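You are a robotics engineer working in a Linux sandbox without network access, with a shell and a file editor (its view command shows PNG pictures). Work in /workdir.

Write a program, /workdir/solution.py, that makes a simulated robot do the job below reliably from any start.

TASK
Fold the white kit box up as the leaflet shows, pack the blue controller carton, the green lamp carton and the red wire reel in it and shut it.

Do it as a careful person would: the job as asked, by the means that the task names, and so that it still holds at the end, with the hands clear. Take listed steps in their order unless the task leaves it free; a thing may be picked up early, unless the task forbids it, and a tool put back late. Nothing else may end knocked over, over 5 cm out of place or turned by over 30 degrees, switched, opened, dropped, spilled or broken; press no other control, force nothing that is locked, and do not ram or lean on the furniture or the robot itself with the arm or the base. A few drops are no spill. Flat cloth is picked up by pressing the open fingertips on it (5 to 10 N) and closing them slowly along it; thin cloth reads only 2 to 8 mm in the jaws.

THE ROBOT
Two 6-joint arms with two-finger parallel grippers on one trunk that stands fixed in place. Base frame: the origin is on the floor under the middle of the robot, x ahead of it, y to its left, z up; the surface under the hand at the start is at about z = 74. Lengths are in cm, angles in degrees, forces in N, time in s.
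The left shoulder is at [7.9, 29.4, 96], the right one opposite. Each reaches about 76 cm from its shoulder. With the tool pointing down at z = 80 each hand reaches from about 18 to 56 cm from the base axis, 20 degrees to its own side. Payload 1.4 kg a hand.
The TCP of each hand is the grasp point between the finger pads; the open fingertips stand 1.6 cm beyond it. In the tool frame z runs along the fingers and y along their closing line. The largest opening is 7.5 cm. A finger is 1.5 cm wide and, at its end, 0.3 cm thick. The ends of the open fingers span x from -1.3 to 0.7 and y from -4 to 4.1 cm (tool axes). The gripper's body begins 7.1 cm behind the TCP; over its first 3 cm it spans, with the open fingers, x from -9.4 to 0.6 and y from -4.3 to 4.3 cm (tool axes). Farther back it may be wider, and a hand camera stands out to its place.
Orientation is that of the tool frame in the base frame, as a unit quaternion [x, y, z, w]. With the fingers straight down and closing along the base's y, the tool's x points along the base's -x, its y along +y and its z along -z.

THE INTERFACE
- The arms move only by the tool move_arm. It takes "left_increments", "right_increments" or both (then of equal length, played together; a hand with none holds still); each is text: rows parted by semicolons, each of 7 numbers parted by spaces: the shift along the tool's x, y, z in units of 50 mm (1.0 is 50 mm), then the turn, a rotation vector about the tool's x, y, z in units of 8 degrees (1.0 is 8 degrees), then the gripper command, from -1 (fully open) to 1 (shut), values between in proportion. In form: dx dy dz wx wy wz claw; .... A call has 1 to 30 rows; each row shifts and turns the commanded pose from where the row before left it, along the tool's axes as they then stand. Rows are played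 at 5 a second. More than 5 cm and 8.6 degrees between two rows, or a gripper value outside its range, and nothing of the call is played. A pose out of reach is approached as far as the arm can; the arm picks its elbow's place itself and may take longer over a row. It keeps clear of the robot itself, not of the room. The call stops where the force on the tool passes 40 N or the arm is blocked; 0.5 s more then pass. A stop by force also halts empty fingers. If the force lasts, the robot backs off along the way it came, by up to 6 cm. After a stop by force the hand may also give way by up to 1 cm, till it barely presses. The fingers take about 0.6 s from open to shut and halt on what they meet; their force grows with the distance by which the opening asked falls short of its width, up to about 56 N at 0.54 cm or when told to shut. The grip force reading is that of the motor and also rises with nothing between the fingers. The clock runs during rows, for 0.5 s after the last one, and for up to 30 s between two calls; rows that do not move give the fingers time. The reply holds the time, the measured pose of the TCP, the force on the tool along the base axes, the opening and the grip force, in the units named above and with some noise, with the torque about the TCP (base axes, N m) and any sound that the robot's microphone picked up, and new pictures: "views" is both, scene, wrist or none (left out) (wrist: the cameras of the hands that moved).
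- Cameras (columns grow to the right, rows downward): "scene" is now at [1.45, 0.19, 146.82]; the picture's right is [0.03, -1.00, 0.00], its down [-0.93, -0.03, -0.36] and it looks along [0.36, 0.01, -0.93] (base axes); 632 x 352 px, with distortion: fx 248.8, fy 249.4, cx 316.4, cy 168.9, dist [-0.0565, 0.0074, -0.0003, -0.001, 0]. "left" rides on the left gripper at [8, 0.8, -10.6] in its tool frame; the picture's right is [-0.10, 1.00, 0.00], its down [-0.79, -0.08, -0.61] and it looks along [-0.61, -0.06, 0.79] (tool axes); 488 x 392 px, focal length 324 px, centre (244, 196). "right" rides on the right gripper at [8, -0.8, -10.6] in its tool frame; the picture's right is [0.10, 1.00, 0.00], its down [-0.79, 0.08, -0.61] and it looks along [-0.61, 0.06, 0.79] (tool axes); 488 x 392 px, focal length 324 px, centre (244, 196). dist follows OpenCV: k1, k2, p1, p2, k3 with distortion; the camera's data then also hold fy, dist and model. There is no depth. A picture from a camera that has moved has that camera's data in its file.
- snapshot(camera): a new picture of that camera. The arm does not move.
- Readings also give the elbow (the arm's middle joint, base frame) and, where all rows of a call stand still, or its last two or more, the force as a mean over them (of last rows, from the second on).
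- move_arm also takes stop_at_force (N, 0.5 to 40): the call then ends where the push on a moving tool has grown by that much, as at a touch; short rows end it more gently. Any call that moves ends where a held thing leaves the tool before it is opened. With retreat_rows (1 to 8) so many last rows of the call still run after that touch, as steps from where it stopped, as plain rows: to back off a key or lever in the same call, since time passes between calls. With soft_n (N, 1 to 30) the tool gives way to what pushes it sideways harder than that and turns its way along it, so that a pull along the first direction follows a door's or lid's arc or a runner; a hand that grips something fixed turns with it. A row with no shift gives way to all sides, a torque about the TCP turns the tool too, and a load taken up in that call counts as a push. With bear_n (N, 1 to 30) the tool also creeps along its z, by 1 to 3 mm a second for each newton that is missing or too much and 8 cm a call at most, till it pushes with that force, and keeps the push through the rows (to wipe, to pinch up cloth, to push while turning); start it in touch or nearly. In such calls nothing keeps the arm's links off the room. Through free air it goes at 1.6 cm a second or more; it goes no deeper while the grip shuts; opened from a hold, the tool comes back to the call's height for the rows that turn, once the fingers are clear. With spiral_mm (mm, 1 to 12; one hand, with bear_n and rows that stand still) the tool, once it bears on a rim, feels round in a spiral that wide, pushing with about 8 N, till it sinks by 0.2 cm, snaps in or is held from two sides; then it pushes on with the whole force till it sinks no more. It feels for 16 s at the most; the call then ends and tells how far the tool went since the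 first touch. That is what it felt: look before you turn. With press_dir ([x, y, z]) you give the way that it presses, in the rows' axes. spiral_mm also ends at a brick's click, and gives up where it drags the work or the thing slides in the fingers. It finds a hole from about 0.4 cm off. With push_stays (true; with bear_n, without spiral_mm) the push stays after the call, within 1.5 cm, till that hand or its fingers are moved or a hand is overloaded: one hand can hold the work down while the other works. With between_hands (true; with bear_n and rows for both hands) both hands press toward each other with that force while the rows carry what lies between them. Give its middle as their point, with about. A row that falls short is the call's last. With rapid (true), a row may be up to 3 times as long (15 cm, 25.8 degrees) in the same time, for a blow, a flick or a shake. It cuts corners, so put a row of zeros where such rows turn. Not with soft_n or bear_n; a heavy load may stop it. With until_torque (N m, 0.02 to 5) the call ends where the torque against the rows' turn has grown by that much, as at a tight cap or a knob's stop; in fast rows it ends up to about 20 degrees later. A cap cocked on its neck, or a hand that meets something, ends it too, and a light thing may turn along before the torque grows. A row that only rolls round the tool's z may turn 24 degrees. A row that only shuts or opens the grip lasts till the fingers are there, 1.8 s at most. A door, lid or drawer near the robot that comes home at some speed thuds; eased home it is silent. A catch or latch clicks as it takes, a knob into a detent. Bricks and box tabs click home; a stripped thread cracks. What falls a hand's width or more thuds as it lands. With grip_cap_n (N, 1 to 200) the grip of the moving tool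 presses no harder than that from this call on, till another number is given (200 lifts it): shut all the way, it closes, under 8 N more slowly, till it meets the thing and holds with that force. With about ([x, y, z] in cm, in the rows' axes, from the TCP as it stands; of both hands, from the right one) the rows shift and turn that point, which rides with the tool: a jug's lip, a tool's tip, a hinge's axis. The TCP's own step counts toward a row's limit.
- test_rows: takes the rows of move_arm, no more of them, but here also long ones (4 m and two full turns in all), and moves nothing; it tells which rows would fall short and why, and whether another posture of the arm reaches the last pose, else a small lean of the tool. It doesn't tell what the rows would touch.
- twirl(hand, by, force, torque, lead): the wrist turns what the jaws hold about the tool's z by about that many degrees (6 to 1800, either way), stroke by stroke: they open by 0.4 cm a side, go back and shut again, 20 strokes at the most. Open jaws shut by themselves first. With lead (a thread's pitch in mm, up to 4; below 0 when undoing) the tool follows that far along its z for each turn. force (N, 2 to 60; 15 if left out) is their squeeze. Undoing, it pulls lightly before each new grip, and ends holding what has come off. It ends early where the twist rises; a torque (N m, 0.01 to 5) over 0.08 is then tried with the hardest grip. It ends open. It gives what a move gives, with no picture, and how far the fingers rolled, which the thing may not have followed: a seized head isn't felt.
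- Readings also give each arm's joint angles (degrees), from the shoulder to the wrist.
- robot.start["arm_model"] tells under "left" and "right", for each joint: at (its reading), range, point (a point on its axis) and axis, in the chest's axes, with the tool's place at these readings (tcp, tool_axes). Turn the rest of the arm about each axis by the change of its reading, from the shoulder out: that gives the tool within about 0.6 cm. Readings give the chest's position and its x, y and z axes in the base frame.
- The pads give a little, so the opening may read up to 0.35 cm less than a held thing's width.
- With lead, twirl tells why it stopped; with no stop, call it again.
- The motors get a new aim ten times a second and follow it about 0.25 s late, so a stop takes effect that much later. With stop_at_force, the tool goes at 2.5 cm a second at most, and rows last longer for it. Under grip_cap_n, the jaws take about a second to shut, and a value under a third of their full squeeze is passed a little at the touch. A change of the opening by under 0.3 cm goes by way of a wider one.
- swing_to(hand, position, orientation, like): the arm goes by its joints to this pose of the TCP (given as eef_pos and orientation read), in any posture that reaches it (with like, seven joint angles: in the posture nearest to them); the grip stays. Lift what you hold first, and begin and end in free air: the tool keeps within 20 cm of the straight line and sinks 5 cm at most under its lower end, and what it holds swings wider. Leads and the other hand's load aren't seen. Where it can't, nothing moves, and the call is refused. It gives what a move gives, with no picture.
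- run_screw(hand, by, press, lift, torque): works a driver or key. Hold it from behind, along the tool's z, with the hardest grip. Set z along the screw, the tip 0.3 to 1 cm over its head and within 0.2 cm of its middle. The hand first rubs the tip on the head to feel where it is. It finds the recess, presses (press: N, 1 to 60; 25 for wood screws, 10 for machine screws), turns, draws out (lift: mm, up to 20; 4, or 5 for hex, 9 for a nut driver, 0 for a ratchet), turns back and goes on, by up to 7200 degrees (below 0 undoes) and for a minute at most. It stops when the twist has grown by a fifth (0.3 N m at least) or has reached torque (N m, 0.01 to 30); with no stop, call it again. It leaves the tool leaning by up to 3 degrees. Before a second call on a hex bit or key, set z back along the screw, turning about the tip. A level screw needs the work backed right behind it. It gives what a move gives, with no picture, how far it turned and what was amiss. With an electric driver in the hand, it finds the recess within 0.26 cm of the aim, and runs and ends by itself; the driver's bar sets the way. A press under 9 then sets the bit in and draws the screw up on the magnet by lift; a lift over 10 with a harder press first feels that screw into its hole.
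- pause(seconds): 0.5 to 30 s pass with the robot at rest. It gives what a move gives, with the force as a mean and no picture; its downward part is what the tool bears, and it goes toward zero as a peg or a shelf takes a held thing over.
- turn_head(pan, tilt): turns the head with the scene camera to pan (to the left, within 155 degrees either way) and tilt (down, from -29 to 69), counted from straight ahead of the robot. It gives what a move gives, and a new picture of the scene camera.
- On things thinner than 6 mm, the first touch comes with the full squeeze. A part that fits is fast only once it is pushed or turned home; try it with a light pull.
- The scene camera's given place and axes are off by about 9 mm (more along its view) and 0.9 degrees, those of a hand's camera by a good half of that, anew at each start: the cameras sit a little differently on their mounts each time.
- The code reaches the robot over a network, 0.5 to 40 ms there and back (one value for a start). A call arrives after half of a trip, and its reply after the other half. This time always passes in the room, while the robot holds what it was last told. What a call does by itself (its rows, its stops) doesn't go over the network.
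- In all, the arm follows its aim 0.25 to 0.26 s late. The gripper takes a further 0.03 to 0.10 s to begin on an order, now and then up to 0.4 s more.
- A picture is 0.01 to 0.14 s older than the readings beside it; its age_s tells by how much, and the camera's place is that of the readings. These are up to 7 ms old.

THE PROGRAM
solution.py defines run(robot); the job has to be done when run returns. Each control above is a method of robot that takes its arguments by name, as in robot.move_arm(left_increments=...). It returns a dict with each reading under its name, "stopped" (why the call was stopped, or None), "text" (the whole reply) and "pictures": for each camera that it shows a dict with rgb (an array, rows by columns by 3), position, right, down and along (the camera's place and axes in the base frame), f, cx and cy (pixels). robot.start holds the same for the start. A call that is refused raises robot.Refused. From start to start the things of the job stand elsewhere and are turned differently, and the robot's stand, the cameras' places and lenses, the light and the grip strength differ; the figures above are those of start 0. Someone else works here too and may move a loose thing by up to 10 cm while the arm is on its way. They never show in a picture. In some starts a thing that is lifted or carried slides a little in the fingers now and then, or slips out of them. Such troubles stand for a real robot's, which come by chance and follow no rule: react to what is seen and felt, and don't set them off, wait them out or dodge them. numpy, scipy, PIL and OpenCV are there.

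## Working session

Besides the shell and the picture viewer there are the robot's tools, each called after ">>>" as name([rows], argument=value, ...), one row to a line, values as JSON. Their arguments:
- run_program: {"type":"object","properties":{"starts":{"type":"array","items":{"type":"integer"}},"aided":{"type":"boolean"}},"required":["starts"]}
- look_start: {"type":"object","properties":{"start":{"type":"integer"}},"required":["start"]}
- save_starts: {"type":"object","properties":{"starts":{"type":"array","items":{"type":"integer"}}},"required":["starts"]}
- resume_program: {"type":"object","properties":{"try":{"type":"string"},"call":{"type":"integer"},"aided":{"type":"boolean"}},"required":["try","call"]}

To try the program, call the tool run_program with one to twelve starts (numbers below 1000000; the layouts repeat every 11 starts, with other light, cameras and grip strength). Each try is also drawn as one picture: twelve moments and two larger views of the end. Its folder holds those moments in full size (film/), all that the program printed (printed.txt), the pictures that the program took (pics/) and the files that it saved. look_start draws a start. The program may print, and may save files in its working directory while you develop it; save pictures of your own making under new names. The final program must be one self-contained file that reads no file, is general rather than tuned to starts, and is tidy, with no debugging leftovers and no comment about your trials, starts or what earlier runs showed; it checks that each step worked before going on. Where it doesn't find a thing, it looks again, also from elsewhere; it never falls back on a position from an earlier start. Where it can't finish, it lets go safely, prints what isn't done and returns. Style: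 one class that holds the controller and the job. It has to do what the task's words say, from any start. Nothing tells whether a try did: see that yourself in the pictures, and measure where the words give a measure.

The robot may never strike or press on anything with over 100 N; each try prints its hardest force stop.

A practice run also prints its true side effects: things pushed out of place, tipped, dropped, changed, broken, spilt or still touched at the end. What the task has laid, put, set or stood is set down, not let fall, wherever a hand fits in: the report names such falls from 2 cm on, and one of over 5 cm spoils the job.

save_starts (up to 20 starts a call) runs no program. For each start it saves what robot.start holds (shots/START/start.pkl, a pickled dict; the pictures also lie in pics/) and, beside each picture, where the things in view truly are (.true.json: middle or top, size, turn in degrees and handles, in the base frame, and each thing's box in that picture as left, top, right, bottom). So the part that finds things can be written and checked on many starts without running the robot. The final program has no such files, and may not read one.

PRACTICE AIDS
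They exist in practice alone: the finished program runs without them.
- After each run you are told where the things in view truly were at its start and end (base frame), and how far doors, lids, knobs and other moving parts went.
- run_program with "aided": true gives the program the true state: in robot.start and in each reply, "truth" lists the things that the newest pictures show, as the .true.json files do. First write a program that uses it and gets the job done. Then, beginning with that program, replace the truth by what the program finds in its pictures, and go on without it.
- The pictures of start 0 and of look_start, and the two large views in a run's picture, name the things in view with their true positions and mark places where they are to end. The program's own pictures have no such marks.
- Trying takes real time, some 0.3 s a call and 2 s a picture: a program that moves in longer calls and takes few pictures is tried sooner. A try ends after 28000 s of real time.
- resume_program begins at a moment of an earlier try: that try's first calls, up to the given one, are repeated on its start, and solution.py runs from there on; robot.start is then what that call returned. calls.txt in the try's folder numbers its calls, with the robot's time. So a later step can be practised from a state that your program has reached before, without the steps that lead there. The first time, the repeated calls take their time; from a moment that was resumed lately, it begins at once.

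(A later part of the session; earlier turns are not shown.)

```bash
cd /workdir; cat src/a_head.py
```

```text
"""Fold the white kit box, pack the two cartons and the reel, and shut the lid.

Lengths are in cm, angles in degrees, forces in N. A pose is the place of the point between the
fingertips together with the tool's axes. The box frame has its origin on the table under the
middle of the floor, x toward the right side and y toward the lid.
"""
from collections import namedtuple
from itertools import product
from types import SimpleNamespace

import cv2
import numpy as np
from scipy.ndimage import gaussian_filter, map_coordinates
from scipy.optimize import least_squares
from scipy.spatial.transform import Rotation

X, Y, Z = np.eye(3)
TABLE = 74.0
STAND = 17.2  # the grippers stay ahead of this x, clear of the robot's own stand

HANDS = ('left', 'right')
SIDE = {'left': 1, 'right': -1}
OTHER = {'left': 'right', 'right': 'left'}
JOINTS = [0, 1, 3, 4, 5, 6]  # the readings that belong to real joints
STIFFNESS = np.array([300, 210, 210, 15, 15.5, 10.5])  # N m / rad
TIP = 1.6  # from the TCP to the fingertips
OPEN = 7.5
# Likely size of an arm's errors: joint offsets, place and turn of its base and of its camera.
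ARM_ERRORS = np.repeat([2.0, 0.9, 1.0, 0.5, 0.4], [6, 3, 3, 3, 3])
HEAD_ERRORS = np.repeat([0.8, 0.6], 3)

CARD = 0.3
SLOT = (2.9, 6.55, -6.12, -5.67)  # the floor's slots: x from, x to (on both sides), y from, y to
BLUE, GREEN, REEL = 'blue controller carton', 'green lamp carton', 'red wire reel'
ITEMS = {BLUE: (7.6, 5.2), GREEN: (7.0, 3.8), REEL: (4.8, 4.8)}
ITEM_HEIGHT = 1.8

FLEX = 0.08  # cm / N that the fingertips give way sideways beyond what the joints tell
CREASE_MOMENT = 18.0  # N cm
LID_TO_RIGHT = np.array([37.0, 3.0, -180.0])

# The panels that are lifted from the table: the middle of the crease, the panel's length, where
# the box is held meanwhile, the angle to bend it to and the least angle that it has to keep.
Fold = namedtuple('Fold', 'hinge length hold peak enough')
FOLDS = {'left side': Fold((-8.65, 0), 5.15, (1.5, 0), 162, 84),
         'right side': Fold((8.65, 0), 5.15, (-1.5, 0), 162, 84),
         'front wall': Fold((0, -6.65), 5.1, None, None, None),
         'inner wall': Fold((0, -12.45), 4.85, None, None, None),
         'flap': Fold((0, 24), 4.2, (0, 15.5), 103, 50),
         'left wing': Fold((-8.25, 19.2), 4.25, (1, 18), 166, 84),
         'right wing': Fold((8.25, 19.2), 4.25, (-1, 18), 166, 84)}


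class Trouble(Exception):
    """A step cannot be carried out."""


def vec(*values):
    return np.array(values, float)


def norm(v):
    return np.linalg.norm(v)


def unit(v):
    return np.asarray(v, float) / norm(v)


def sin(angle):
    return np.sin(np.radians(angle))


def cos(angle):
    return np.cos(np.radians(angle))


def wrap(angle):
    return (angle + 180) % 360 - 180


def heading(v):
    return np.degrees(np.arctan2(v[1], v[0]))


def level(angle):
    """The horizontal direction with this heading."""
    return vec(cos(angle), sin(angle), 0)


def raised(out, angle):
    """The horizontal direction `out`, lifted by an angle."""
    return cos(angle) * out + sin(angle) * Z


def turn(axis, angle):
    x, y, z = unit(axis)
    skew = np.array([[0, -z, y], [z, 0, -x], [-y, x, 0]])
    return np.eye(3) + sin(angle) * skew + (1 - cos(angle)) * skew @ skew


def to_rotvec(R):
    return np.degrees(Rotation.from_matrix(R).as_rotvec())


def from_rotvec(w):
    return turn(w, norm(w)) if np.any(w) else np.eye(3)


def tool(camera, toward=X, lean=0):
    """Axes of a tool that points down, its camera on one side, its wrist leaning one way."""
    x = level(heading(camera))
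    return turn(np.cross(Z, toward), lean) @ np.stack([x, np.cross(x, Z), -Z], 1)


def forward(arm, q):
    """Pose of an arm at these joint angles, with a point and the axis of each joint."""
    R, t, points, axes = np.eye(3), np.zeros(3), [], []
    for point, axis, angle in zip(arm.point, arm.axis, q - arm.at):
        points.append(R @ point + t)
        axes.append(R @ axis)
        step = turn(axis, angle)
        t = t + R @ (point - step @ point)
        R = R @ step
    return R @ arm.tip + t, R @ arm.axes, np.array(points), np.array(axes)


def jacobian(tip, points, axes):
    return np.vstack([np.cross(axes, tip - points).T, axes.T])


def inverse(arm, p, R, q):
    """Joint angles near q that give this pose, or None."""
    weight = np.repeat([1.0, 20.0], 3)
    last = np.inf
    for _ in range(40):
        tip, axes, *joints = forward(arm, q)
        miss = np.r_[p - tip, np.radians(to_rotvec(R @ axes.T))] * weight
        if norm(miss) < 0.01 or abs(last - norm(miss)) < 0.01 * norm(miss):
            break
        last = norm(miss)
        J = jacobian(tip, *joints) * weight[:, None]
        step = np.degrees(np.linalg.solve(J.T @ J + 0.3 * np.eye(6), J.T @ miss))
        q = np.clip(q + step * min(1, 20 / abs(step).max()), arm.low, arm.high)
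    return q if norm(miss) < 0.1 else None


def with_errors(arm, errors):
    """The arm as it really is, given its errors in the order of ARM_ERRORS."""
    R, base = from_rotvec(errors[9:12]), arm.point[0]
    shift = base + errors[6:9] - R @ base
    return SimpleNamespace(
        at=arm.at - errors[:6], low=arm.low, high=arm.high, point=arm.point @ R.T + shift,
        axis=arm.axis @ R.T, tip=R @ arm.tip + shift, axes=R @ arm.axes,
        eye=arm.eye + errors[12:15], eye_axes=from_rotvec(errors[15:18]) @ arm.eye_axes)


def camera_of(picture):
    axes = np.array([picture['right'], picture['down'], picture['along']]).T
    lens = np.array([[picture['f'], 0, picture['cx'] - 0.5],
                     [0, picture.get('fy', picture['f']), picture['cy'] - 0.5], [0, 0, 1]])
    return SimpleNamespace(
        rgb=np.asarray(picture['rgb'], np.float32), p=vec(*picture['position']), lens=lens,
        R=Rotation.from_matrix(axes).as_matrix(), dist=vec(*picture.get('dist', [0] * 5)))


def placed(view, p, R):
    return SimpleNamespace(**{**vars(view), 'p': p, 'R': R})


def nudged(view, change):
    return placed(view, view.p + change[:3], from_rotvec(change[3:]) @ view.R)


def project(view, points):
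    local = (points - view.p) @ view.R
    x, y = np.moveaxis(local[..., :2] / np.maximum(local[..., 2:], 0.5), -1, 0)
    k1, k2, p1, p2, k3 = view.dist
    r2 = np.minimum(x * x + y * y, 3)
    k = 1 + r2 * (k1 + r2 * (k2 + r2 * k3))
    bent = np.stack([x * k + 2 * p1 * x * y + p2 * (r2 + 2 * x * x),
                     y * k + 2 * p2 * x * y + p1 * (r2 + 2 * y * y)], -1)
    return bent * np.diag(view.lens)[:2] + view.lens[:2, 2]


def rays(view, pixels):
    """Directions through these pixels, one unit long along the camera's axis."""
    flat = cv2.undistortPoints(np.asarray(pixels, float).reshape(-1, 1, 2), view.lens, view.dist)
    return np.c_[flat[:, 0], np.ones(len(flat))] @ view.R.T


def on_plane(view, pixels, z):
    d = rays(view, pixels)
    return view.p + d * (z - view.p[2]) / np.minimum(d[:, 2:], -0.01)


def grid(x0, x1, y0, y1, z, step):
    x, y = np.meshgrid(np.arange(x0, x1, step), np.arange(y0, y1, step), indexing='ij')
    return np.stack([x, y, np.full_like(x, z)], -1)


def resample(view, image, points, border=0):
    pixels = project(view, points).astype(np.float32)
    return cv2.remap(image, pixels, None, cv2.INTER_LINEAR, borderValue=border)


def rest_after(peak):
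    """The angle that a crease springs back to."""
    return max(0.0, 0.667 * (peak - 17.7))


def blank_panels():
    """Each panel of the flat blank: parent, a point of its crease, its way out, its outline."""
    def whole(*half):
        return list(half) + [(-x, y) for x, y in half[::-1]]

    def ear(way, end):
        return [(x, way * y) for x, y in
                ((8.95, 6.3), (13.6, 6.3), (13.6, 10.15), (12.6, end), (8.95, end))]

    panels = {
        'floor': (None, None, None, whole((8.65, -6.65), (8.65, 6.65))),
        'front wall': ('floor', -6.65 * Y, -Y, whole((8.78, -6.65), (8.78, -11.75))),
        'wall top': ('front wall', -11.75 * Y, -Y, whole((8.35, -11.75), (8.35, -12.45))),
        'inner wall': ('wall top', -12.45 * Y, -Y, whole((8.35, -12.45), (8.1, -17.3))),
        'back wall': ('floor', 6.65 * Y, Y, whole((8.65, 6.65), (8.65, 11.75))),
        'lid': ('back wall', 11.75 * Y, Y, whole((8.25, 11.75), (8.25, 24))),
        'flap': ('lid', 24 * Y, Y, whole((7.68, 24), (6.52, 28.2)))}
    right_half = {
        'side': ('floor', 8.65 * X, X, [(8.65, -6.3), (13.8, -6.3), (13.8, 6.3), (8.65, 6.3)]),
        'front ear': ('side', -6.3 * Y, -Y, ear(-1, 12.25)),
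        'back ear': ('side', 6.3 * Y, Y, ear(1, 12.1)),
        'wing': ('lid', 8.25 * X, X, [(8.25, 12.3), (9.1, 12.5), (9.9, 13.07), (10.9, 14.2),
                                      (11.95, 15.95), (12.5, 17.05), (12.5, 21.6), (8.25, 23.25)]),
        'tab': ('inner wall', -17.3 * Y, -Y,
                [(3.05, -17.3), (6.47, -17.3), (6.4, -17.6), (3.12, -17.6)])}
    for side, flip in (('right ', vec(1, 1, 1)), ('left ', vec(-1, 1, 1))):
        for name, (parent, crease, out, outline) in right_half.items():
            parent = side + parent if parent == 'side' else parent
            panels[side + name] = (parent, crease * flip, out * flip, outline * flip[:2])
    return panels


def blank_edges(panels):
    """The bounding planes of each panel, and points along all edges of both its faces."""
    x0, x1, y0, y1 = SLOT
    slots = [vec((s * x0, y0), (s * x1, y0), (s * x1, y1), (s * x0, y1)) for s in (1, -1)]
    planes, samples = [], []
    for index, (parent, _, _, outline) in enumerate(panels.values()):
        corners = np.array(outline)
        normals = np.array([unit((y, -x, 0)) for x, y in np.roll(corners, -1, 0) - corners])
        normals *= np.sign(((corners - corners.mean(0)) * normals[:, :2]).sum(1))[:, None]
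        planes.append((np.vstack([normals, Z, -Z]),
                       np.r_[(corners * normals[:, :2]).sum(1), CARD / 2, CARD / 2]))
        for loop in [corners] + ([] if parent else slots):
            for a, b in zip(loop, np.roll(loop, -1, 0)):
                count = max(1, int(norm(b - a) / 0.35))
                samples += [(index, *(a + (b - a) * (k + 0.5) / count), z, *unit(b - a), 0)
                            for k in range(count) for z in (CARD / 2, -CARD / 2)]
    samples = np.array(samples)
    return planes, samples[:, 0].astype(int), samples[:, 1:4], samples[:, 4:]


PANELS = blank_panels()
NAMES = list(PANELS)
CREASES = [name for name in NAMES if name != 'floor' and not name.endswith('tab')]
PLANES, EDGE_PANEL, EDGE_POINT, EDGE_WAY = blank_edges(PANELS)


def panel_frames(box, bend):
    """Rotations and shifts that take the flat panels to a box at (x, y, yaw) with these bends."""
    frames = {'floor': (turn(Z, box[2]), vec(box[0], box[1], TABLE + CARD / 2))}
    for name in NAMES[1:]:
        parent, crease, out, _ = PANELS[name]
        R, t = frames[parent]
        step = turn((out[1], -out[0], 0), bend.get(name, 0))
        frames[name] = R @ step, t + R @ (crease - step @ crease)
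    return tuple(np.array(part) for part in zip(*frames.values()))


def edge_points(frames, which, ahead=0.0):
    panel, flat = EDGE_PANEL[which], EDGE_POINT[which] + ahead * EDGE_WAY[which]
    return np.einsum('nij,nj->ni', frames[0][panel], flat) + frames[1][panel]


def cast(frames, origin, directions):
    """How far each ray goes till it meets the box, and whether it meets a face turned up there."""
    depth, lit = np.full(len(directions), 1e4), np.zeros(len(directions), bool)
    for index, (R, t, (normals, offsets)) in enumerate(zip(*frames, PLANES)):
        start, way = (origin - t) @ R, directions @ R
        slope = way @ normals.T + 1e-12
        reach = (offsets - normals @ start) / slope
        entries = np.where(slope < 0, reach, -1e4)
        entry, plane = entries.max(1), entries.argmax(1)
        hit = (entry < np.where(slope > 0, reach, 1e4).min(1)) & (entry < depth) & (entry > 0)
        face = (plane >= len(offsets) - 2) & (normals[plane] @ R[2] > 0.6)
        if index == 0:
            x, y, _ = (start + entry[:, None] * way).T
            face &= ~((SLOT[0] < abs(x)) & (abs(x) < SLOT[1]) & (SLOT[2] < y) & (y < SLOT[3]))
        depth[hit], lit[hit] = entry[hit], face[hit]
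    return depth, lit


def visible_edges(frames, view, which):
    """Those of the edge points that the view should show, with their pixels and outward normals.

    An edge is of kind 0 where a bright face ends, of kind 1 where a steep one stands out on the table.
    """
    points = edge_points(frames, which)
    pixels, depth = project(view, points), (points - view.p) @ view.R[:, 2]
    keep = (depth > 3) & (pixels > 4).all(1) & (pixels < vec(*view.mask.shape[::-1]) - 5).all(1)
    keep[keep] = view.mask[pixels[keep, 1].astype(int), pixels[keep, 0].astype(int)] == 0
    which, pixels, depth, high = which[keep], pixels[keep], depth[keep], points[keep, 2] > TABLE + 1
    if not len(which):
        return which, pixels, pixels, which
    way = project(view, edge_points(frames, which, 0.05)) - pixels
    normals = way[:, ::-1] * [1, -1] / (np.linalg.norm(way, axis=1, keepdims=True) + 1e-9)
    probes = pixels + vec(0.2, 1.3, -0.2, -1.3)[:, None, None] * normals
    far, lit = (part.reshape(4, -1) for part in cast(frames, view.p, rays(view, probes)))
    kind = (high & ~lit.any(0)).astype(int)
    inside = np.where(kind, far < 1e3, lit)
    keep = (inside[0] == inside[1]) & (inside[2] == inside[3]) & (inside[0] != inside[2])
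    keep &= abs(np.minimum(far[0], far[2]) - depth) < 0.4
    normals[inside[0]] *= -1
    return which[keep], pixels[keep], normals[keep], kind[keep]


def find_edges(view, pixels, normals, kind, reach):
    """How far along each normal the edge really lies, in pixels, and how clear it is (0 to 1)."""
    steps = np.arange(-np.ceil(reach) - 2, np.ceil(reach) + 2.1, 0.5)
    line = pixels[:, None] + steps[:, None] * normals[:, None]
    aside = 1.5 * normals[:, None, ::-1] * [1, -1]
    layer = np.broadcast_to(kind, (len(steps), len(kind)))
    profile = np.mean([map_coordinates(view.card, (layer, *(line + k * aside).T[::-1]), order=1,
                                       mode='nearest').T for k in (-1, 0, 1)], 0)
    inside, outside, drop = profile[:, :-8], profile[:, 8:], profile[:, 2:-6] - profile[:, 6:-2]
    steps, line, rows = steps[4:-4], line[:, 4:-4], np.arange(len(pixels))
    contrast = np.clip((inside - outside) / (abs(inside) + abs(outside) + 8), 0, 1)
    score = contrast ** 2 * np.sqrt(np.maximum(drop, 0)) * np.exp(-0.5 * (steps / reach) ** 2)
    score *= map_coordinates(view.mask, line.T[::-1], order=0, cval=1).T == 0
    best = np.clip(score.argmax(1), 1, len(steps) - 2)
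    for _ in range(3):
        climb = np.argmax([drop[rows, best + k] + 1e-6 * (k == 0) for k in (-1, 0, 1)], 0) - 1
        best = np.clip(best + climb, 1, len(steps) - 2)
    a, b, c = (drop[rows, best + k] for k in (-1, 0, 1))
    shift = steps[best] + 0.25 * np.clip((c - a) / np.maximum(2 * b - a - c, 1e-3), -1, 1)
    return shift, np.where(score.max(1) > 0.3, contrast[rows, best], 0)
```

```bash
cd /workdir; cat src/b_motion.py
```

```text
class KitBoxPacker:
    """Controller of both arms and all cameras, and the steps of the job."""

    def __init__(self, robot):
        self.robot = robot
        self.read = dict(robot.start)
        self.nominal = {hand: self.read_arm(hand) for hand in HANDS}
        self.arm = dict(self.nominal)
        self.head = np.zeros(6)
        self.q, self.sent = {}, {}
        for hand in HANDS:
            self.resync(hand)
        self.jaws = {hand: OPEN for hand in HANDS}
        self.lead = {hand: np.zeros(3) for hand in HANDS}
        self.heard = ''
        self.colours, self.tips, self.sightings = {}, {}, []
        self.box = None
        self.bend = {name: 0.0 for name in CREASES}
        self.working = {}  # the creases being worked on, each with the range of its bend
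        self.items, self.loose = {}, set(ITEMS)
        self.table_edge = self.leaflet = None

    # ---------------------------------------------------------------- the arms

    def read_arm(self, hand):
        model, chest = self.read['arm_model'][hand], vec(*self.read['chest position'])
        axes = Rotation.from_matrix(np.array(model['tool_axes']).T).as_matrix()
        low, high = np.array(model['range'])[JOINTS].T
        (p, R), camera = self.reading(hand), camera_of(self.read['pictures'][hand])
        return SimpleNamespace(
            at=np.array(model['at'])[JOINTS], low=low + 1, high=high - 1,
            point=np.array(model['point'])[JOINTS] + chest,
            axis=np.array([unit(model['axis'][j]) for j in JOINTS]),
            tip=model['tcp'] + chest + TIP * axes[:, 2], axes=axes,
            eye=(camera.p - p) @ R, eye_axes=R.T @ camera.R)

    def call(self, control, **arguments):
        reply = getattr(self.robot, control)(**arguments)
        self.read.update(reply)
        self.heard += ''.join(row for row in reply['text'].split('\n') if row.startswith('heard'))
        return reply

    def reading(self, hand):
        R = Rotation.from_quat(self.read[hand + '_orientation']).as_matrix()
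        return self.read[hand + '_eef_pos'] + TIP * R[:, 2], R

    def joints(self, hand):
        return np.array(self.read[hand + '_joint angles'])[JOINTS]

    def force(self, hand):
        return vec(*self.read[hand + '_ft_force'])

    def width(self, hand):
        return self.read[hand + '_width']

    def pose(self, hand):
        """Where the hand really is."""
        return forward(self.arm[hand], self.joints(hand))[:2]

    def aim(self, hand):
        """Where the hand has been told to be."""
        return forward(self.arm[hand], self.q[hand])[:2]

    def resync(self, hand):
        """Count further rows from where the hand is, as the robot does after a stop."""
        self.q[hand], self.sent[hand] = self.joints(hand), self.reading(hand)

    def solve(self, hand, p, R):
        """Joint angles for a pose, with the elbow up, or None."""
        azimuth = heading(p - self.arm[hand].point[0])
        roll = SIDE[hand] * wrap(heading(R[:, 0]) - azimuth - 180)
        if abs(roll) > 135:
            return None
        return inverse(self.arm[hand], p, R, vec(-SIDE[hand] * azimuth, 40, 80, 45, 90, roll))

    def reachable(self, hand, poses, opening=0.0):
        """How many of these poses the hand can take one after the other, clear of the stand."""
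        corners = np.array([(x, way * (opening / 2 + y), z) for way in (1, -1) for x, y, z in
                            ((0.6, 0.3, 0), (0.6, 2.6, -8.7), (-9.4, 2.6, -8.7), (7.5, 0, -12))])
        q = None
        for count, (p, R, *_) in enumerate(poses):
            q = self.solve(hand, p, R) if q is None else inverse(self.arm[hand], p, R, q)
            if q is None or abs(q[5]) > 113:
                return count
            if p[0] < STAND + 14 and any(tip[0] + (corners @ axes[0]).min() < STAND for tip, axes in
                                         ((p, R), forward(self.nominal[hand], q)[:2])):
                return count
        return len(poses)

    def plan(self, hand, path, step=3.5, angle=7.5, after=None):
        """Joint angles and jaw openings, row by row, through poses (p, R) or (p, R, opening)."""
        q, jaws = after or (self.q[hand], self.jaws[hand])
        (p, R), plan = forward(self.arm[hand], q)[:2], []
        for to, axes, *opening in path:
            jaws = opening[0] if opening else jaws
            swing = to_rotvec(R.T @ axes)
            count = int(max(1, np.ceil(norm(to - p) / step), np.ceil(norm(swing) / angle)))
            for part in np.arange(1, count + 1) / count:
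                q = inverse(self.arm[hand], p + (to - p) * part, R @ from_rotvec(swing * part), q)
                if q is None:
                    raise Trouble(f'the {hand} hand cannot reach {to.round(1)}')
                plan.append((q, jaws))
            p, R = to, axes
        return plan

    def play(self, plans, wait=0, **options):
        """Send the planned rows. Tells whether all of them were played."""
        count = max(map(len, plans.values())) + wait
        for first in range(0, count, 30):
            texts = {}
            for hand, plan in plans.items():
                rows = []
                for index in range(first, min(first + 30, count)):
                    self.q[hand], self.jaws[hand] = plan[min(index, len(plan) - 1)]
                    (p, R), (to, axes) = self.sent[hand], forward(self.nominal[hand], self.q[hand])[:2]
                    shift = (to - TIP * axes[:, 2] - p + TIP * R[:, 2]) @ R
                    claw = np.clip(1 - 2 * self.jaws[hand] / OPEN, -1, 1)
                    rows.append(' '.join(f'{value:.5f}' for value in
                                         (*shift / 5, *to_rotvec(R.T @ axes) / 8, claw)))
                    self.sent[hand] = to, axes
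                texts[hand + '_increments'] = ';'.join(rows)
            reply = self.call('move_arm', **texts, **options)
            if reply['stopped'] or 'out of reach' in reply['text']:
                for hand in HANDS if reply['stopped'] else plans:
                    self.resync(hand)
                return False
        return True

    def move(self, paths, step=3.5, angle=7.5, **options):
        plans = {hand: self.plan(hand, path, step, angle) for hand, path in paths.items()}
        return self.play(plans, **options)

    def go(self, hand, *path, **options):
        """Take one hand through these poses; a stop on the way is trouble."""
        if not self.move({hand: path}, **options):
            raise Trouble(f'the {hand} hand was stopped: {self.read["stopped"] or "out of reach"}')

    def grip(self, hand, opening, force=200):
        self.go(hand, (*self.aim(hand), opening), wait=1 if opening else 5, grip_cap_n=force)

    def settle(self, hand, p, R):
        """Go to a pose in free air, making up for friction. Returns what had to be added for that."""
        self.go(hand, (p, R), wait=1)
        miss = p - self.pose(hand)[0]
        fix = 0.8 * miss * min(1, 1 / norm(miss)) * (norm(miss) > 0.2)
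        if fix.any():
            self.go(hand, (p + fix, R), wait=1)
        return fix

    def route(self, hand, p, R, opening, height):
        """Plan the way up to this height above the table, across by the joints, and down."""
        def above(point, x=0):
            return vec(max(x, point[0]), point[1], max(TABLE + height, point[2]))

        start, axes = self.aim(hand)
        plan = self.plan(hand, [(above(start), axes), (above(start, STAND + 11), axes)])
        first, last = plan[-1][0], self.solve(hand, above(p, STAND + 11), R)
        if last is None:
            raise Trouble(f'the {hand} hand cannot reach {above(p).round(1)}')
        poses = [forward(self.arm[hand], q)[:2] for q in np.linspace(first, last, 13)]
        pace = max(max(norm(b[0] - a[0]) / 4, norm(to_rotvec(a[1].T @ b[1])) / 7.5)
                   for a, b in zip(poses, poses[1:]))
        for q in np.linspace(first, last, int(12 * pace) + 2)[1:]:
            tip, axes = forward(self.arm[hand], q)[:2]
            lifted = inverse(self.arm[hand], above(tip), axes, q)
            plan.append((q if lifted is None else lifted, opening))
        return plan + self.plan(hand, [(above(p), R), (p, R)], after=plan[-1])

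    def travel(self, goals, height=10, **options):
        """Take each hand to its goal (p, R, opening), over everything on the table."""
        plans = {hand: self.route(hand, *goal, height) for hand, goal in goals.items()}
        self.lead.update({hand: np.zeros(3) for hand in goals})
        if not self.play(plans, wait=1, **options):
            raise Trouble(f'a hand was stopped on its way: {self.read["stopped"] or "out of reach"}')

    def home(self, hand):
        return vec(32, 32 * SIDE[hand], TABLE + 17), tool(-X), self.jaws[hand]

    def retire(self, *hands):
        self.travel({hand: self.home(hand) for hand in hands}, grip_cap_n=200)

    def back_off(self):
        """Let go of the box, draw both hands out the way they point, and take them aside."""
        for hand in sorted(HANDS, key=lambda hand: -self.pose(hand)[0][2]):
            self.resync(hand)
            p, R = self.pose(hand)
            if p[2] < TABLE + 13:
                opening = min(OPEN, self.width(hand) + 1.5 * (self.width(hand) > self.jaws[hand] + 0.1))
                self.move({hand: [(p + 0.3 * Z, R, opening)]}, wait=3)
                for length in (8, 5, 3):
                    if self.reachable(hand, [(p - length * R[:, 2], R)]):
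                        self.move({hand: [(p - length * R[:, 2], R)]}, step=1.5)
                        break
        for hand in sorted(HANDS, key=lambda hand: -SIDE[hand] * self.pose(hand)[0][1]):
            self.retire(hand)

    def persist(self, action, *arguments, tries=4):
        """Do a step; after trouble, back off and begin it again with a new look."""
        for left in reversed(range(tries)):
            try:
                return action(*arguments)
            except Trouble:
                if not left:
                    raise
                self.back_off()

    def pushing(self, hand, p, R, force, contact=None):
        """The pose to ask for so that the soft arm, held back at (p, R), pushes with this force."""
        q = inverse(self.arm[hand], p, R, self.q[hand])
        if q is None:
            raise Trouble(f'the {hand} hand cannot reach {p.round(1)}')
        _, _, *joints = forward(self.arm[hand], q)
        torques = jacobian(p if contact is None else contact, *joints)[:3].T @ force / 100
        return forward(self.arm[hand], q + np.degrees(torques / STIFFNESS))[:2]

    def press(self, hand, p, R, force, contact=None):
        """Press down on a surface at p. Returns the push that has to be asked for to get that."""
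        self.go(hand, (p, R), step=0.7)
        asked = 0
        for _ in range(5):
            missing = force - self.force(hand)[2]
            if abs(missing) < 2.5:
                break
            asked += 0.7 * missing
            self.go(hand, self.pushing(hand, p, R, -asked * Z, contact), step=0.5)
            if self.pose(hand)[0][2] < p[2] - 1.3:
                raise Trouble(f'the {hand} hand finds nothing to press on')
        return asked
```

```bash
cd /workdir; cat src/c_vision.py
```

```text
    # ---------------------------------------------------------------- pictures

    def view(self, name):
        """A new picture, with the camera at its calibrated place and the robot masked out."""
        view = camera_of(self.call('snapshot', camera=name)['pictures'][name])
        view.name, view.given = name, (view.p, view.R)
        view.q = None if name == 'scene' else self.joints(name)
        view.p, view.R = self.camera_pose(view, self.arm, self.head)
        view.mask = self.robot_mask(view)
        if name not in self.colours:
            self.colours[name] = self.learn_colours(view)
        self.colour(view, *self.colours[name])
        return view

    @staticmethod
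    def colour(view, wood, card):
        blueness = view.rgb[..., 2] - wood[2] / wood[0] * view.rgb[..., 0]
        darkness = 0.5 * np.maximum(0.8 * wood[0] - view.rgb[..., 0], 0)
        view.card = gaussian_filter([blueness, blueness + darkness], (0, 0.6, 0.6))
        view.balanced = view.rgb / card

    def camera_pose(self, view, arms, head):
        p, R = view.given
        if view.name == 'scene':
            return p + head[:3], from_rotvec(head[3:]) @ R
        nominal, arm = self.nominal[view.name], arms[view.name]
        (read, read_axes), (true, true_axes) = forward(nominal, view.q)[:2], forward(arm, view.q)[:2]
        axes = R @ nominal.eye_axes.T
        tip = true + (p - axes @ nominal.eye - read)
        axes = true_axes @ read_axes.T @ axes
        return tip + axes @ arm.eye, axes @ arm.eye_axes

    def robot_mask(self, view):
        mask = np.zeros(view.rgb.shape[:2], np.uint8)
        for hand in HANDS:
            tip, R, joints, _ = forward(self.arm[hand], self.joints(hand))
            own, half = view.name == hand, self.width(hand) / 2
            margin = 0.35 if hand in self.tips else 1.0
            margin += 0 if own else 0.4
            solids = [[(x, y, z) for x in (1, -9.6) for y in (-6.5, 6.5) for z in (-8.3, -13)]]
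            sections = ((margin, -0.5, 0.25), (-4, -4.2, 1.0), (-8.7, -9.4, 2.6))
            for way in (1, -1):
                solids += [[(x, way * (half + y), z) for z, fin, thick in pair
                            for x in (0.6 + margin, fin - margin) for y in (-margin, thick + margin)]
                           for pair in (sections[:2], sections[1:])]
            solids = [tip + np.array(solid) @ R.T for solid in solids]
            if not own:
                ball = np.vstack([np.eye(3), -np.eye(3)])
                wrist = tip - 16 * R[:, 2]
                for a, b, radius in ((wrist, tip + R @ self.arm[hand].eye, 3.2),
                                     (wrist, joints[4], 6.5), (joints[4], joints[3], 7),
                                     (joints[3], joints[2], 8), (joints[2], joints[1], 8)):
                    solids.append(np.vstack([a + radius * ball, b + radius * ball]))
            for solid in solids:
                if ((solid - view.p) @ view.R[:, 2] > 3).any():
                    outline = cv2.convexHull(project(view, solid).astype(np.int32))
                    cv2.fillConvexPoly(mask, outline, 1)
        return mask

    @staticmethod
    def learn_colours(view):
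        """The colours that this camera gives to the wood and to the white card."""
        table = grid(28, 62, -35, 35, TABLE, 0.4)
        colours = resample(view, view.rgb, table)[resample(view, view.mask, table, 1) == 0]
        colours = colours[colours[:, 0] > 40]
        if len(colours) < 200:
            raise Trouble(f'the {view.name} camera does not see the table')
        ratio = colours[:, 2] / colours[:, 0]
        split = np.mean(np.percentile(ratio, [5, 92]))
        return np.median(colours[ratio < split], 0), np.median(colours[ratio >= split], 0)

    def cardness(self, view, points):
        """From -1 for wood to 1 for card at these points, and 0 where the view cannot tell."""
        wood, card = self.colours[view.name]
        colours = resample(view, view.balanced, points)
        ratio, low = colours[..., 2] / (colours[..., 0] + 1e-3), wood[2] / wood[0] * card[0] / card[2]
        score = np.clip(2 * (ratio - low) / (1 - low) - 1, -1, 1)
        seen = (resample(view, view.mask, points, 1) == 0) & (colours[..., 0] > 0.15)
        return (score * seen * np.where(score > 0, np.minimum(colours[..., 0] / 0.6, 1), 1)).astype(np.float32)

    # ---------------------------------------------------------------- the box

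    def search_box(self, view, turns):
        """Match the box's silhouette, turned by each of these angles, all over the table."""
        step, reach = 0.5, 32
        x, y, yaw = self.box
        around = grid(x - reach, x + reach + 0.1, y - reach, y + reach + 0.1, TABLE, step)
        depth, _ = cast(panel_frames(self.box, self.bend), view.p, around.reshape(-1, 3) - view.p)
        shape = (depth < 2).reshape(around.shape[:2]).astype(np.float32)
        template = 2.5 * shape - 1.5 * cv2.dilate(shape, np.ones((11, 11)))
        seen = self.cardness(view, grid(15 - reach, 70 + reach, -40 - reach, 40 + reach, TABLE, step))
        matches = []
        for angle in turns:
            spin = cv2.getRotationMatrix2D((reach / step, reach / step), float(angle), 1)
            scores = cv2.matchTemplate(seen, cv2.warpAffine(template, spin, shape.shape), cv2.TM_CCORR)
            _, score, _, (column, row) = cv2.minMaxLoc(scores)
            matches.append((score, 15 + row * step, -40 + column * step, wrap(yaw + angle)))
        return vec(*max(matches)[1:])

    @staticmethod
    def fit(views, box, bend, spread, reach):
        """Fit the box's edges to the views.

        The unknowns are the box's x, y and yaw, the bends, and a shift and a turn of each camera.
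        `spread` is how far each may stray, `reach` how far off an edge is first looked for.
        """
        first = 3 + len(CREASES)
        prior = np.r_[box, [bend[name] for name in CREASES], np.zeros(6 * len(views))]
        state, free = prior.copy(), np.flatnonzero(spread)
        pull = np.diag(spread[free] ** -2.0)

        def unpack(x):
            cameras = [nudged(view, change) for view, change in zip(views, x[first:].reshape(-1, 6))]
            return panel_frames(x[:3], dict(zip(CREASES, x[3:first]))), cameras

        def misses(x):
            frames, cameras = unpack(x)
            return np.concatenate([((project(camera, edge_points(frames, which)) - target) * normals).sum(1)
                                   for camera, (which, target, normals, *_) in zip(cameras, matches)])

        for span in np.r_[np.geomspace(reach, 0.2, int(3 + 2 * np.sqrt(reach))), 0.2]:
            frames, cameras = unpack(state)
            matches = []
            for camera in cameras:
                which, pixels, normals, kind = visible_edges(frames, camera, np.arange(len(EDGE_POINT)))
                window = max(2, span * camera.lens[0, 0] / norm(camera.p - frames[1][0]))
                shift, clear = find_edges(camera, pixels, normals, kind, window)
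                matches.append((which, pixels + shift[:, None] * normals, normals, clear,
                                np.full(len(which), window)))
            which, _, _, clear, window = (np.concatenate(part) for part in zip(*matches))
            miss = misses(state)
            J = np.stack([misses(state + 0.01 * np.eye(len(state))[k]) - miss for k in free], 1) / 0.01
            for share in (0.6, 0.4, 0.25, 0.18):
                scale = np.maximum(share * window, 0.7)
                weight = clear / (1 + (miss / scale) ** 2) ** 2 / (2 * scale) ** 2
                knowledge = J.T @ (J * weight[:, None])
                change = -np.linalg.solve(knowledge + pull,
                                          J.T @ (weight * miss) + pull @ (state - prior)[free])
                state[free] += change
                miss = miss + J @ change
        good = (clear > 0.25) & (abs(miss) < 1.5)
        return SimpleNamespace(
            box=state[:3], bend=dict(zip(CREASES, state[3:first])), cameras=unpack(state)[1],
            knowledge=knowledge, good=good, panel=EDGE_PANEL[which],
            share=good.sum() / (len(good) + 10))

    def sight_blank(self, view, slack):
        """Locate a camera against the flat blank, for the calibration; None if that fails."""
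        spread = np.r_[np.zeros(3 + len(CREASES)), np.repeat([slack, 2 * slack], 3)]
        for reach in (2 * slack, slack, 3 * slack):
            fit = self.fit([view], self.box, self.bend, spread, reach)
            if fit.share > 0.7 and fit.good.sum() > 100:
                camera, R = fit.cameras[0], turn(Z, self.box[2])
                noise = np.linalg.inv(fit.knowledge + 1e-3 * np.eye(6)) + np.diag(np.repeat([0.05, 0.15], 3) ** 2)
                return SimpleNamespace(
                    name=view.name, given=view.given, q=view.q, p=(camera.p - self.at(0, 0, 0)) @ R,
                    R=R.T @ camera.R, weight=np.linalg.cholesky(np.linalg.inv(noise)).T)
        return None

    def find_tips(self, hand, views):
        """The directions, in the hand camera's axes, in which it sees its two open fingertips."""
        brightest = cv2.GaussianBlur(np.max([view.rgb.mean(2) for view in views], 0), (0, 0), 0.7)
        camera = placed(views[0], self.nominal[hand].eye, self.nominal[hand].eye_axes)
        found = []
        for way in (1, -1):
            tip = vec(0.48, way * 3.98, 0)
            left, top = project(camera, tip).astype(int) - 45
            window = brightest[top:top + 100, left:left + 90]
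            dark, light = np.percentile(window, [2, 60])
            _, labels = cv2.connectedComponents((window < (dark + light) / 2).astype(np.uint8))
            rows, columns = np.nonzero(np.isin(labels, labels[-1]) & (labels > 0))
            if light > 2.2 * dark and len(rows) and rows.min() > 0:
                pixel = left + columns[rows <= rows.min() + 2].mean(), top + rows.min()
                found.append((tip, rays(camera, [pixel])[0] @ camera.R))
        return found

    def calibrate(self):
        """Work out the errors of the arms and cameras from pictures of the flat blank."""
        stations = ((0, 6, 15, 0, 0), (-6, 9, 8, 0, 35), (5, 5, 10, -70, 0), (-4, 0, 9, 30, -10),
                    (3, 8, 11, -125, 5), (2, -3, 8, 0, 22), (-8, 4, 12, -35, 12))
        sightings = [self.sight_blank(self.view('scene'), 1.0)]
        for hand in HANDS:
            side, shoulder = SIDE[hand], self.arm[hand].point[0] * [1, 1, 0] + TABLE * Z
            middle = self.at(0, 3, 0) - shoulder
            middle = shoulder + middle * min(1, 44 / norm(middle))
            views = []
            for x, y, z, roll, lean in stations:
                goal = middle + (x, side * y, z), tool(level(180 + side * roll), side * Y, lean), OPEN
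                if self.reachable(hand, [goal]) and goal[0][0] < self.leaflet - 14:
                    self.travel({hand: goal}, height=8)
                    views.append(self.view(hand))
            self.retire(hand)
            found = [self.sight_blank(view, 0.8 if self.sightings else 1.8) for view in views]
            if sum(sighting is not None for sighting in found) < 3:
                raise Trouble(f'the {hand} camera does not make out the blank')
            sightings += found
            self.tips[hand] = self.find_tips(hand, views)
        self.sightings.append((self.box, [sighting for sighting in sightings if sighting]))
        self.adjust()

    def adjust(self):
        """Choose the errors, and the places of the blank, that fit all sightings best."""
        spread = np.r_[ARM_ERRORS, ARM_ERRORS, HEAD_ERRORS, [5, 5, 8] * len(self.sightings)]

        def unpack(x):
            x = x * spread
            arms = {hand: with_errors(self.nominal[hand], errors)
                    for hand, errors in zip(HANDS, x[:36].reshape(2, 18))}
            boxes = [box + change for (box, _), change in zip(self.sightings, x[42:].reshape(-1, 3))]
            return arms, x[36:42], boxes

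        def misses(x):
            arms, head, boxes = unpack(x)
            parts = [x]
            for box, (_, sightings) in zip(boxes, self.sightings):
                origin, axes = vec(*box[:2], TABLE), turn(Z, box[2])
                for seen in sightings:
                    p, R = self.camera_pose(seen, arms, head)
                    miss = np.r_[p - origin - axes @ seen.p, to_rotvec(R @ (axes @ seen.R).T)]
                    parts.append(seen.weight @ miss)
            for hand, arm in arms.items():
                for tip, direction in self.tips[hand]:
                    local = (tip - arm.eye) @ arm.eye_axes
                    parts.append((local - local[2] * direction)[:2] / 0.04)
            return np.concatenate(parts)

        best = least_squares(misses, np.zeros(len(spread)), loss='soft_l1', f_scale=2.5, max_nfev=25).x
        self.arm, self.head, boxes = unpack(best)
        self.box = boxes[-1]

    def at(self, x, y, z):
        """A point of the box frame in the base frame."""
        return vec(*self.box[:2], TABLE) + self.way(vec(x, y, z))

    def way(self, direction):
        return turn(Z, self.box[2]) @ direction

    def best_bend(self, views, name):
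        """That angle of a crease for which the views show the most of its panels' edges."""
        moving = {name}
        for panel, (parent, *_) in PANELS.items():
            if parent in moving:
                moving.add(panel)
        which = np.flatnonzero(np.isin(EDGE_PANEL, [NAMES.index(panel) for panel in moving]))

        def evidence(angle):
            frames = panel_frames(self.box, {**self.bend, name: angle})
            total = 2 * np.exp(-0.5 * ((angle - self.bend[name]) / 8) ** 2)
            for view in views:
                _, *edges = visible_edges(frames, view, which)
                window = max(1.5, 0.25 * view.lens[0, 0] / norm(view.p - frames[1][0]))
                shift, clear = find_edges(view, *edges, window)
                total += (clear * np.exp(-0.5 * (shift / window) ** 2) - 0.3).sum()
            return total

        return max(np.arange(*self.working[name], 3.0), key=evidence)

    def look(self, *cameras, moved=0.5):
        """Find the box anew, and the bends of the creases being worked on.

        `moved` is how far the box is likely to have gone.
        """
        views = [self.view(name) for name in (*cameras, 'scene')]

        def refit(loose, moved):
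            bends = [6 if name in loose else 2 * (self.bend[name] != 0) for name in CREASES]
            spread = np.r_[moved, moved, 4 * moved, bends]
            for view in views:
                spread = np.r_[spread, np.repeat([0.03, 0.02] if view.name == 'scene' else [0.1, 0.25], 3)]
            return self.fit(views, self.box, self.bend, spread, 1.5 * moved + 0.3)

        fit = refit((), moved)
        if fit.share < 0.55:
            self.box = self.search_box(views[-1], range(-45, 46, 3))
            fit = max(fit, refit((), 1.0), key=lambda result: result.share)
        self.box = fit.box
        if self.working:
            for name in list(self.working) * min(2, len(self.working)):
                self.bend[name] = self.best_bend(views, name)
            fit = refit(self.working, 0.3)
        if fit.share < 0.4:
            raise Trouble('the box is not to be seen as expected')
        self.box = fit.box
        self.bend = {name: angle * (abs(angle) > 3) for name, angle in fit.bend.items()}
        return fit

    # ---------------------------------------------------------------- the room and the items

    def survey(self):
        """Find the blank, the table's front edge and the leaflet."""
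        self.travel({hand: (vec(30, 40 * SIDE[hand], TABLE + 19), tool(-X), OPEN) for hand in HANDS},
                    height=19)
        for tilt in (60, 54, 66):
            self.call('turn_head', pan=0, tilt=tilt)
            view = self.view('scene')
            self.box = vec(40, 0, 0)
            self.box = self.search_box(view, range(0, 360, 4))
            spread = np.r_[2, 2, 5, np.zeros(len(CREASES)), HEAD_ERRORS]
            fit = self.fit([view], self.box, self.bend, spread, 1.5)
            if fit.share > 0.6:
                break
        else:
            raise Trouble('the flat blank is not to be seen')
        self.box = fit.box
        view = fit.cameras[0]
        table = grid(8, 95, -25, 25, TABLE, 0.5)
        depth, _ = cast(panel_frames(self.box, self.bend), view.p, table.reshape(-1, 3) - view.p)
        bare = cv2.erode((depth > 2).reshape(table.shape[:2]).astype(np.uint8), np.ones((5, 5))) > 0
        seen, red = self.cardness(view, table), resample(view, view.rgb, table)[..., 0]
        wood = (seen < -0.3) & (red > 0.6 * self.colours['scene'][0][0])
        self.table_edge = table[np.argmax(wood.sum(1) > 0.5 * bare.sum(1)), 0, 0]
        upright = cv2.erode(((seen > -0.2) & bare).astype(np.uint8), np.ones((15, 7)), anchor=(3, 0))
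        beyond = table[upright.any(1) & (table[:, 0, 0] > self.table_edge + 35), 0, 0]
        self.leaflet = beyond.min() if len(beyond) else 80

    def find_carton(self, view, name, height):
        """Centre and heading of a carton whose bottom is this high, from its coloured outline."""
        r, g, b = np.moveaxis(cv2.GaussianBlur(view.balanced, (0, 0), 0.6), -1, 0)
        if name == BLUE:
            coloured = (b > 1.25 * r + 0.03) & (b > 1.15 * g)
        else:
            coloured = (g > 1.12 * r + 0.02) & (g > 1.12 * b)
        blobs = cv2.morphologyEx(coloured.astype(np.uint8), cv2.MORPH_CLOSE, np.ones((5, 5)))
        length, width = ITEMS[name]
        corners = np.array([(x * length / 2, y * width / 2, z * ITEM_HEIGHT)
                            for x in (1, -1) for y in (1, -1) for z in (0, 1)])
        compass = np.array([level(angle)[:2] for angle in range(0, 360, 10)]).T
        top, found = TABLE + height + ITEM_HEIGHT, []
        for contour in cv2.findContours(blobs, cv2.RETR_EXTERNAL, cv2.CHAIN_APPROX_SIMPLE)[0]:
            outline = on_plane(view, cv2.convexHull(contour), top)[:, :2].astype(np.float32)
            x, y = outline.mean(0)
            if not (0.5 < cv2.contourArea(outline) / (length * width) < 2.2 and 12 < x < 75 and abs(y) < 55):
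                continue
            extent = (outline @ compass).max(0)

            def misses(pose):
                ends = vec(*pose[:2], TABLE + height) + corners @ turn(Z, pose[2]).T - view.p
                shadow = view.p + ends * (top - view.p[2]) / ends[:, 2:]
                return np.r_[(shadow[:, :2] @ compass).max(0) - extent - pose[3], pose[3]]

            found += [least_squares(misses, (x, y, yaw, 0.1), loss='cauchy', f_scale=0.15)
                      for yaw in (0, 45, 90, 135)]
        found = [fit for fit in found if np.median(abs(fit.fun)) < 0.3 and abs(fit.x[3] - 0.2) < 0.6]
        return min(found, key=lambda fit: fit.cost).x[:3] if found else None

    def find_reel(self, view, height):
        """Centre of the reel whose bottom is this high: a white label inside a dark rim."""
        step = 0.12
        table = grid(12, 70, -52, 55, TABLE + height + ITEM_HEIGHT, step)
        light = resample(view, np.sqrt(view.balanced[..., 2]), table)
        radius = np.linalg.norm(np.mgrid[-20:21, -20:21], axis=0) * step
        label, rim = (radius > 0.6) & (radius < 1.55), (radius > 1.95) & (radius < 2.3)
        compass = np.arctan2(*np.mgrid[-20:21, -20:21]) // (np.pi / 3) % 6

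        def mean(zone):
            return cv2.filter2D(light, -1, (zone / zone.sum()).astype(np.float32))

        steps = np.sort([mean(label & (compass == k)) - mean(rim & (compass == k)) for k in range(6)], 0)
        score = (steps[0] + steps[1] + steps.mean(0)) / 3 / (mean(label) + 0.1)
        row, column = np.unravel_index(score.argmax(), score.shape)
        return vec(*table[row, column, :2], 0) if score[row, column] > 0.2 else None

    def find_item(self, view, name, height=0.0):
        return self.find_reel(view, height) if name == REEL else self.find_carton(view, name, height)
```

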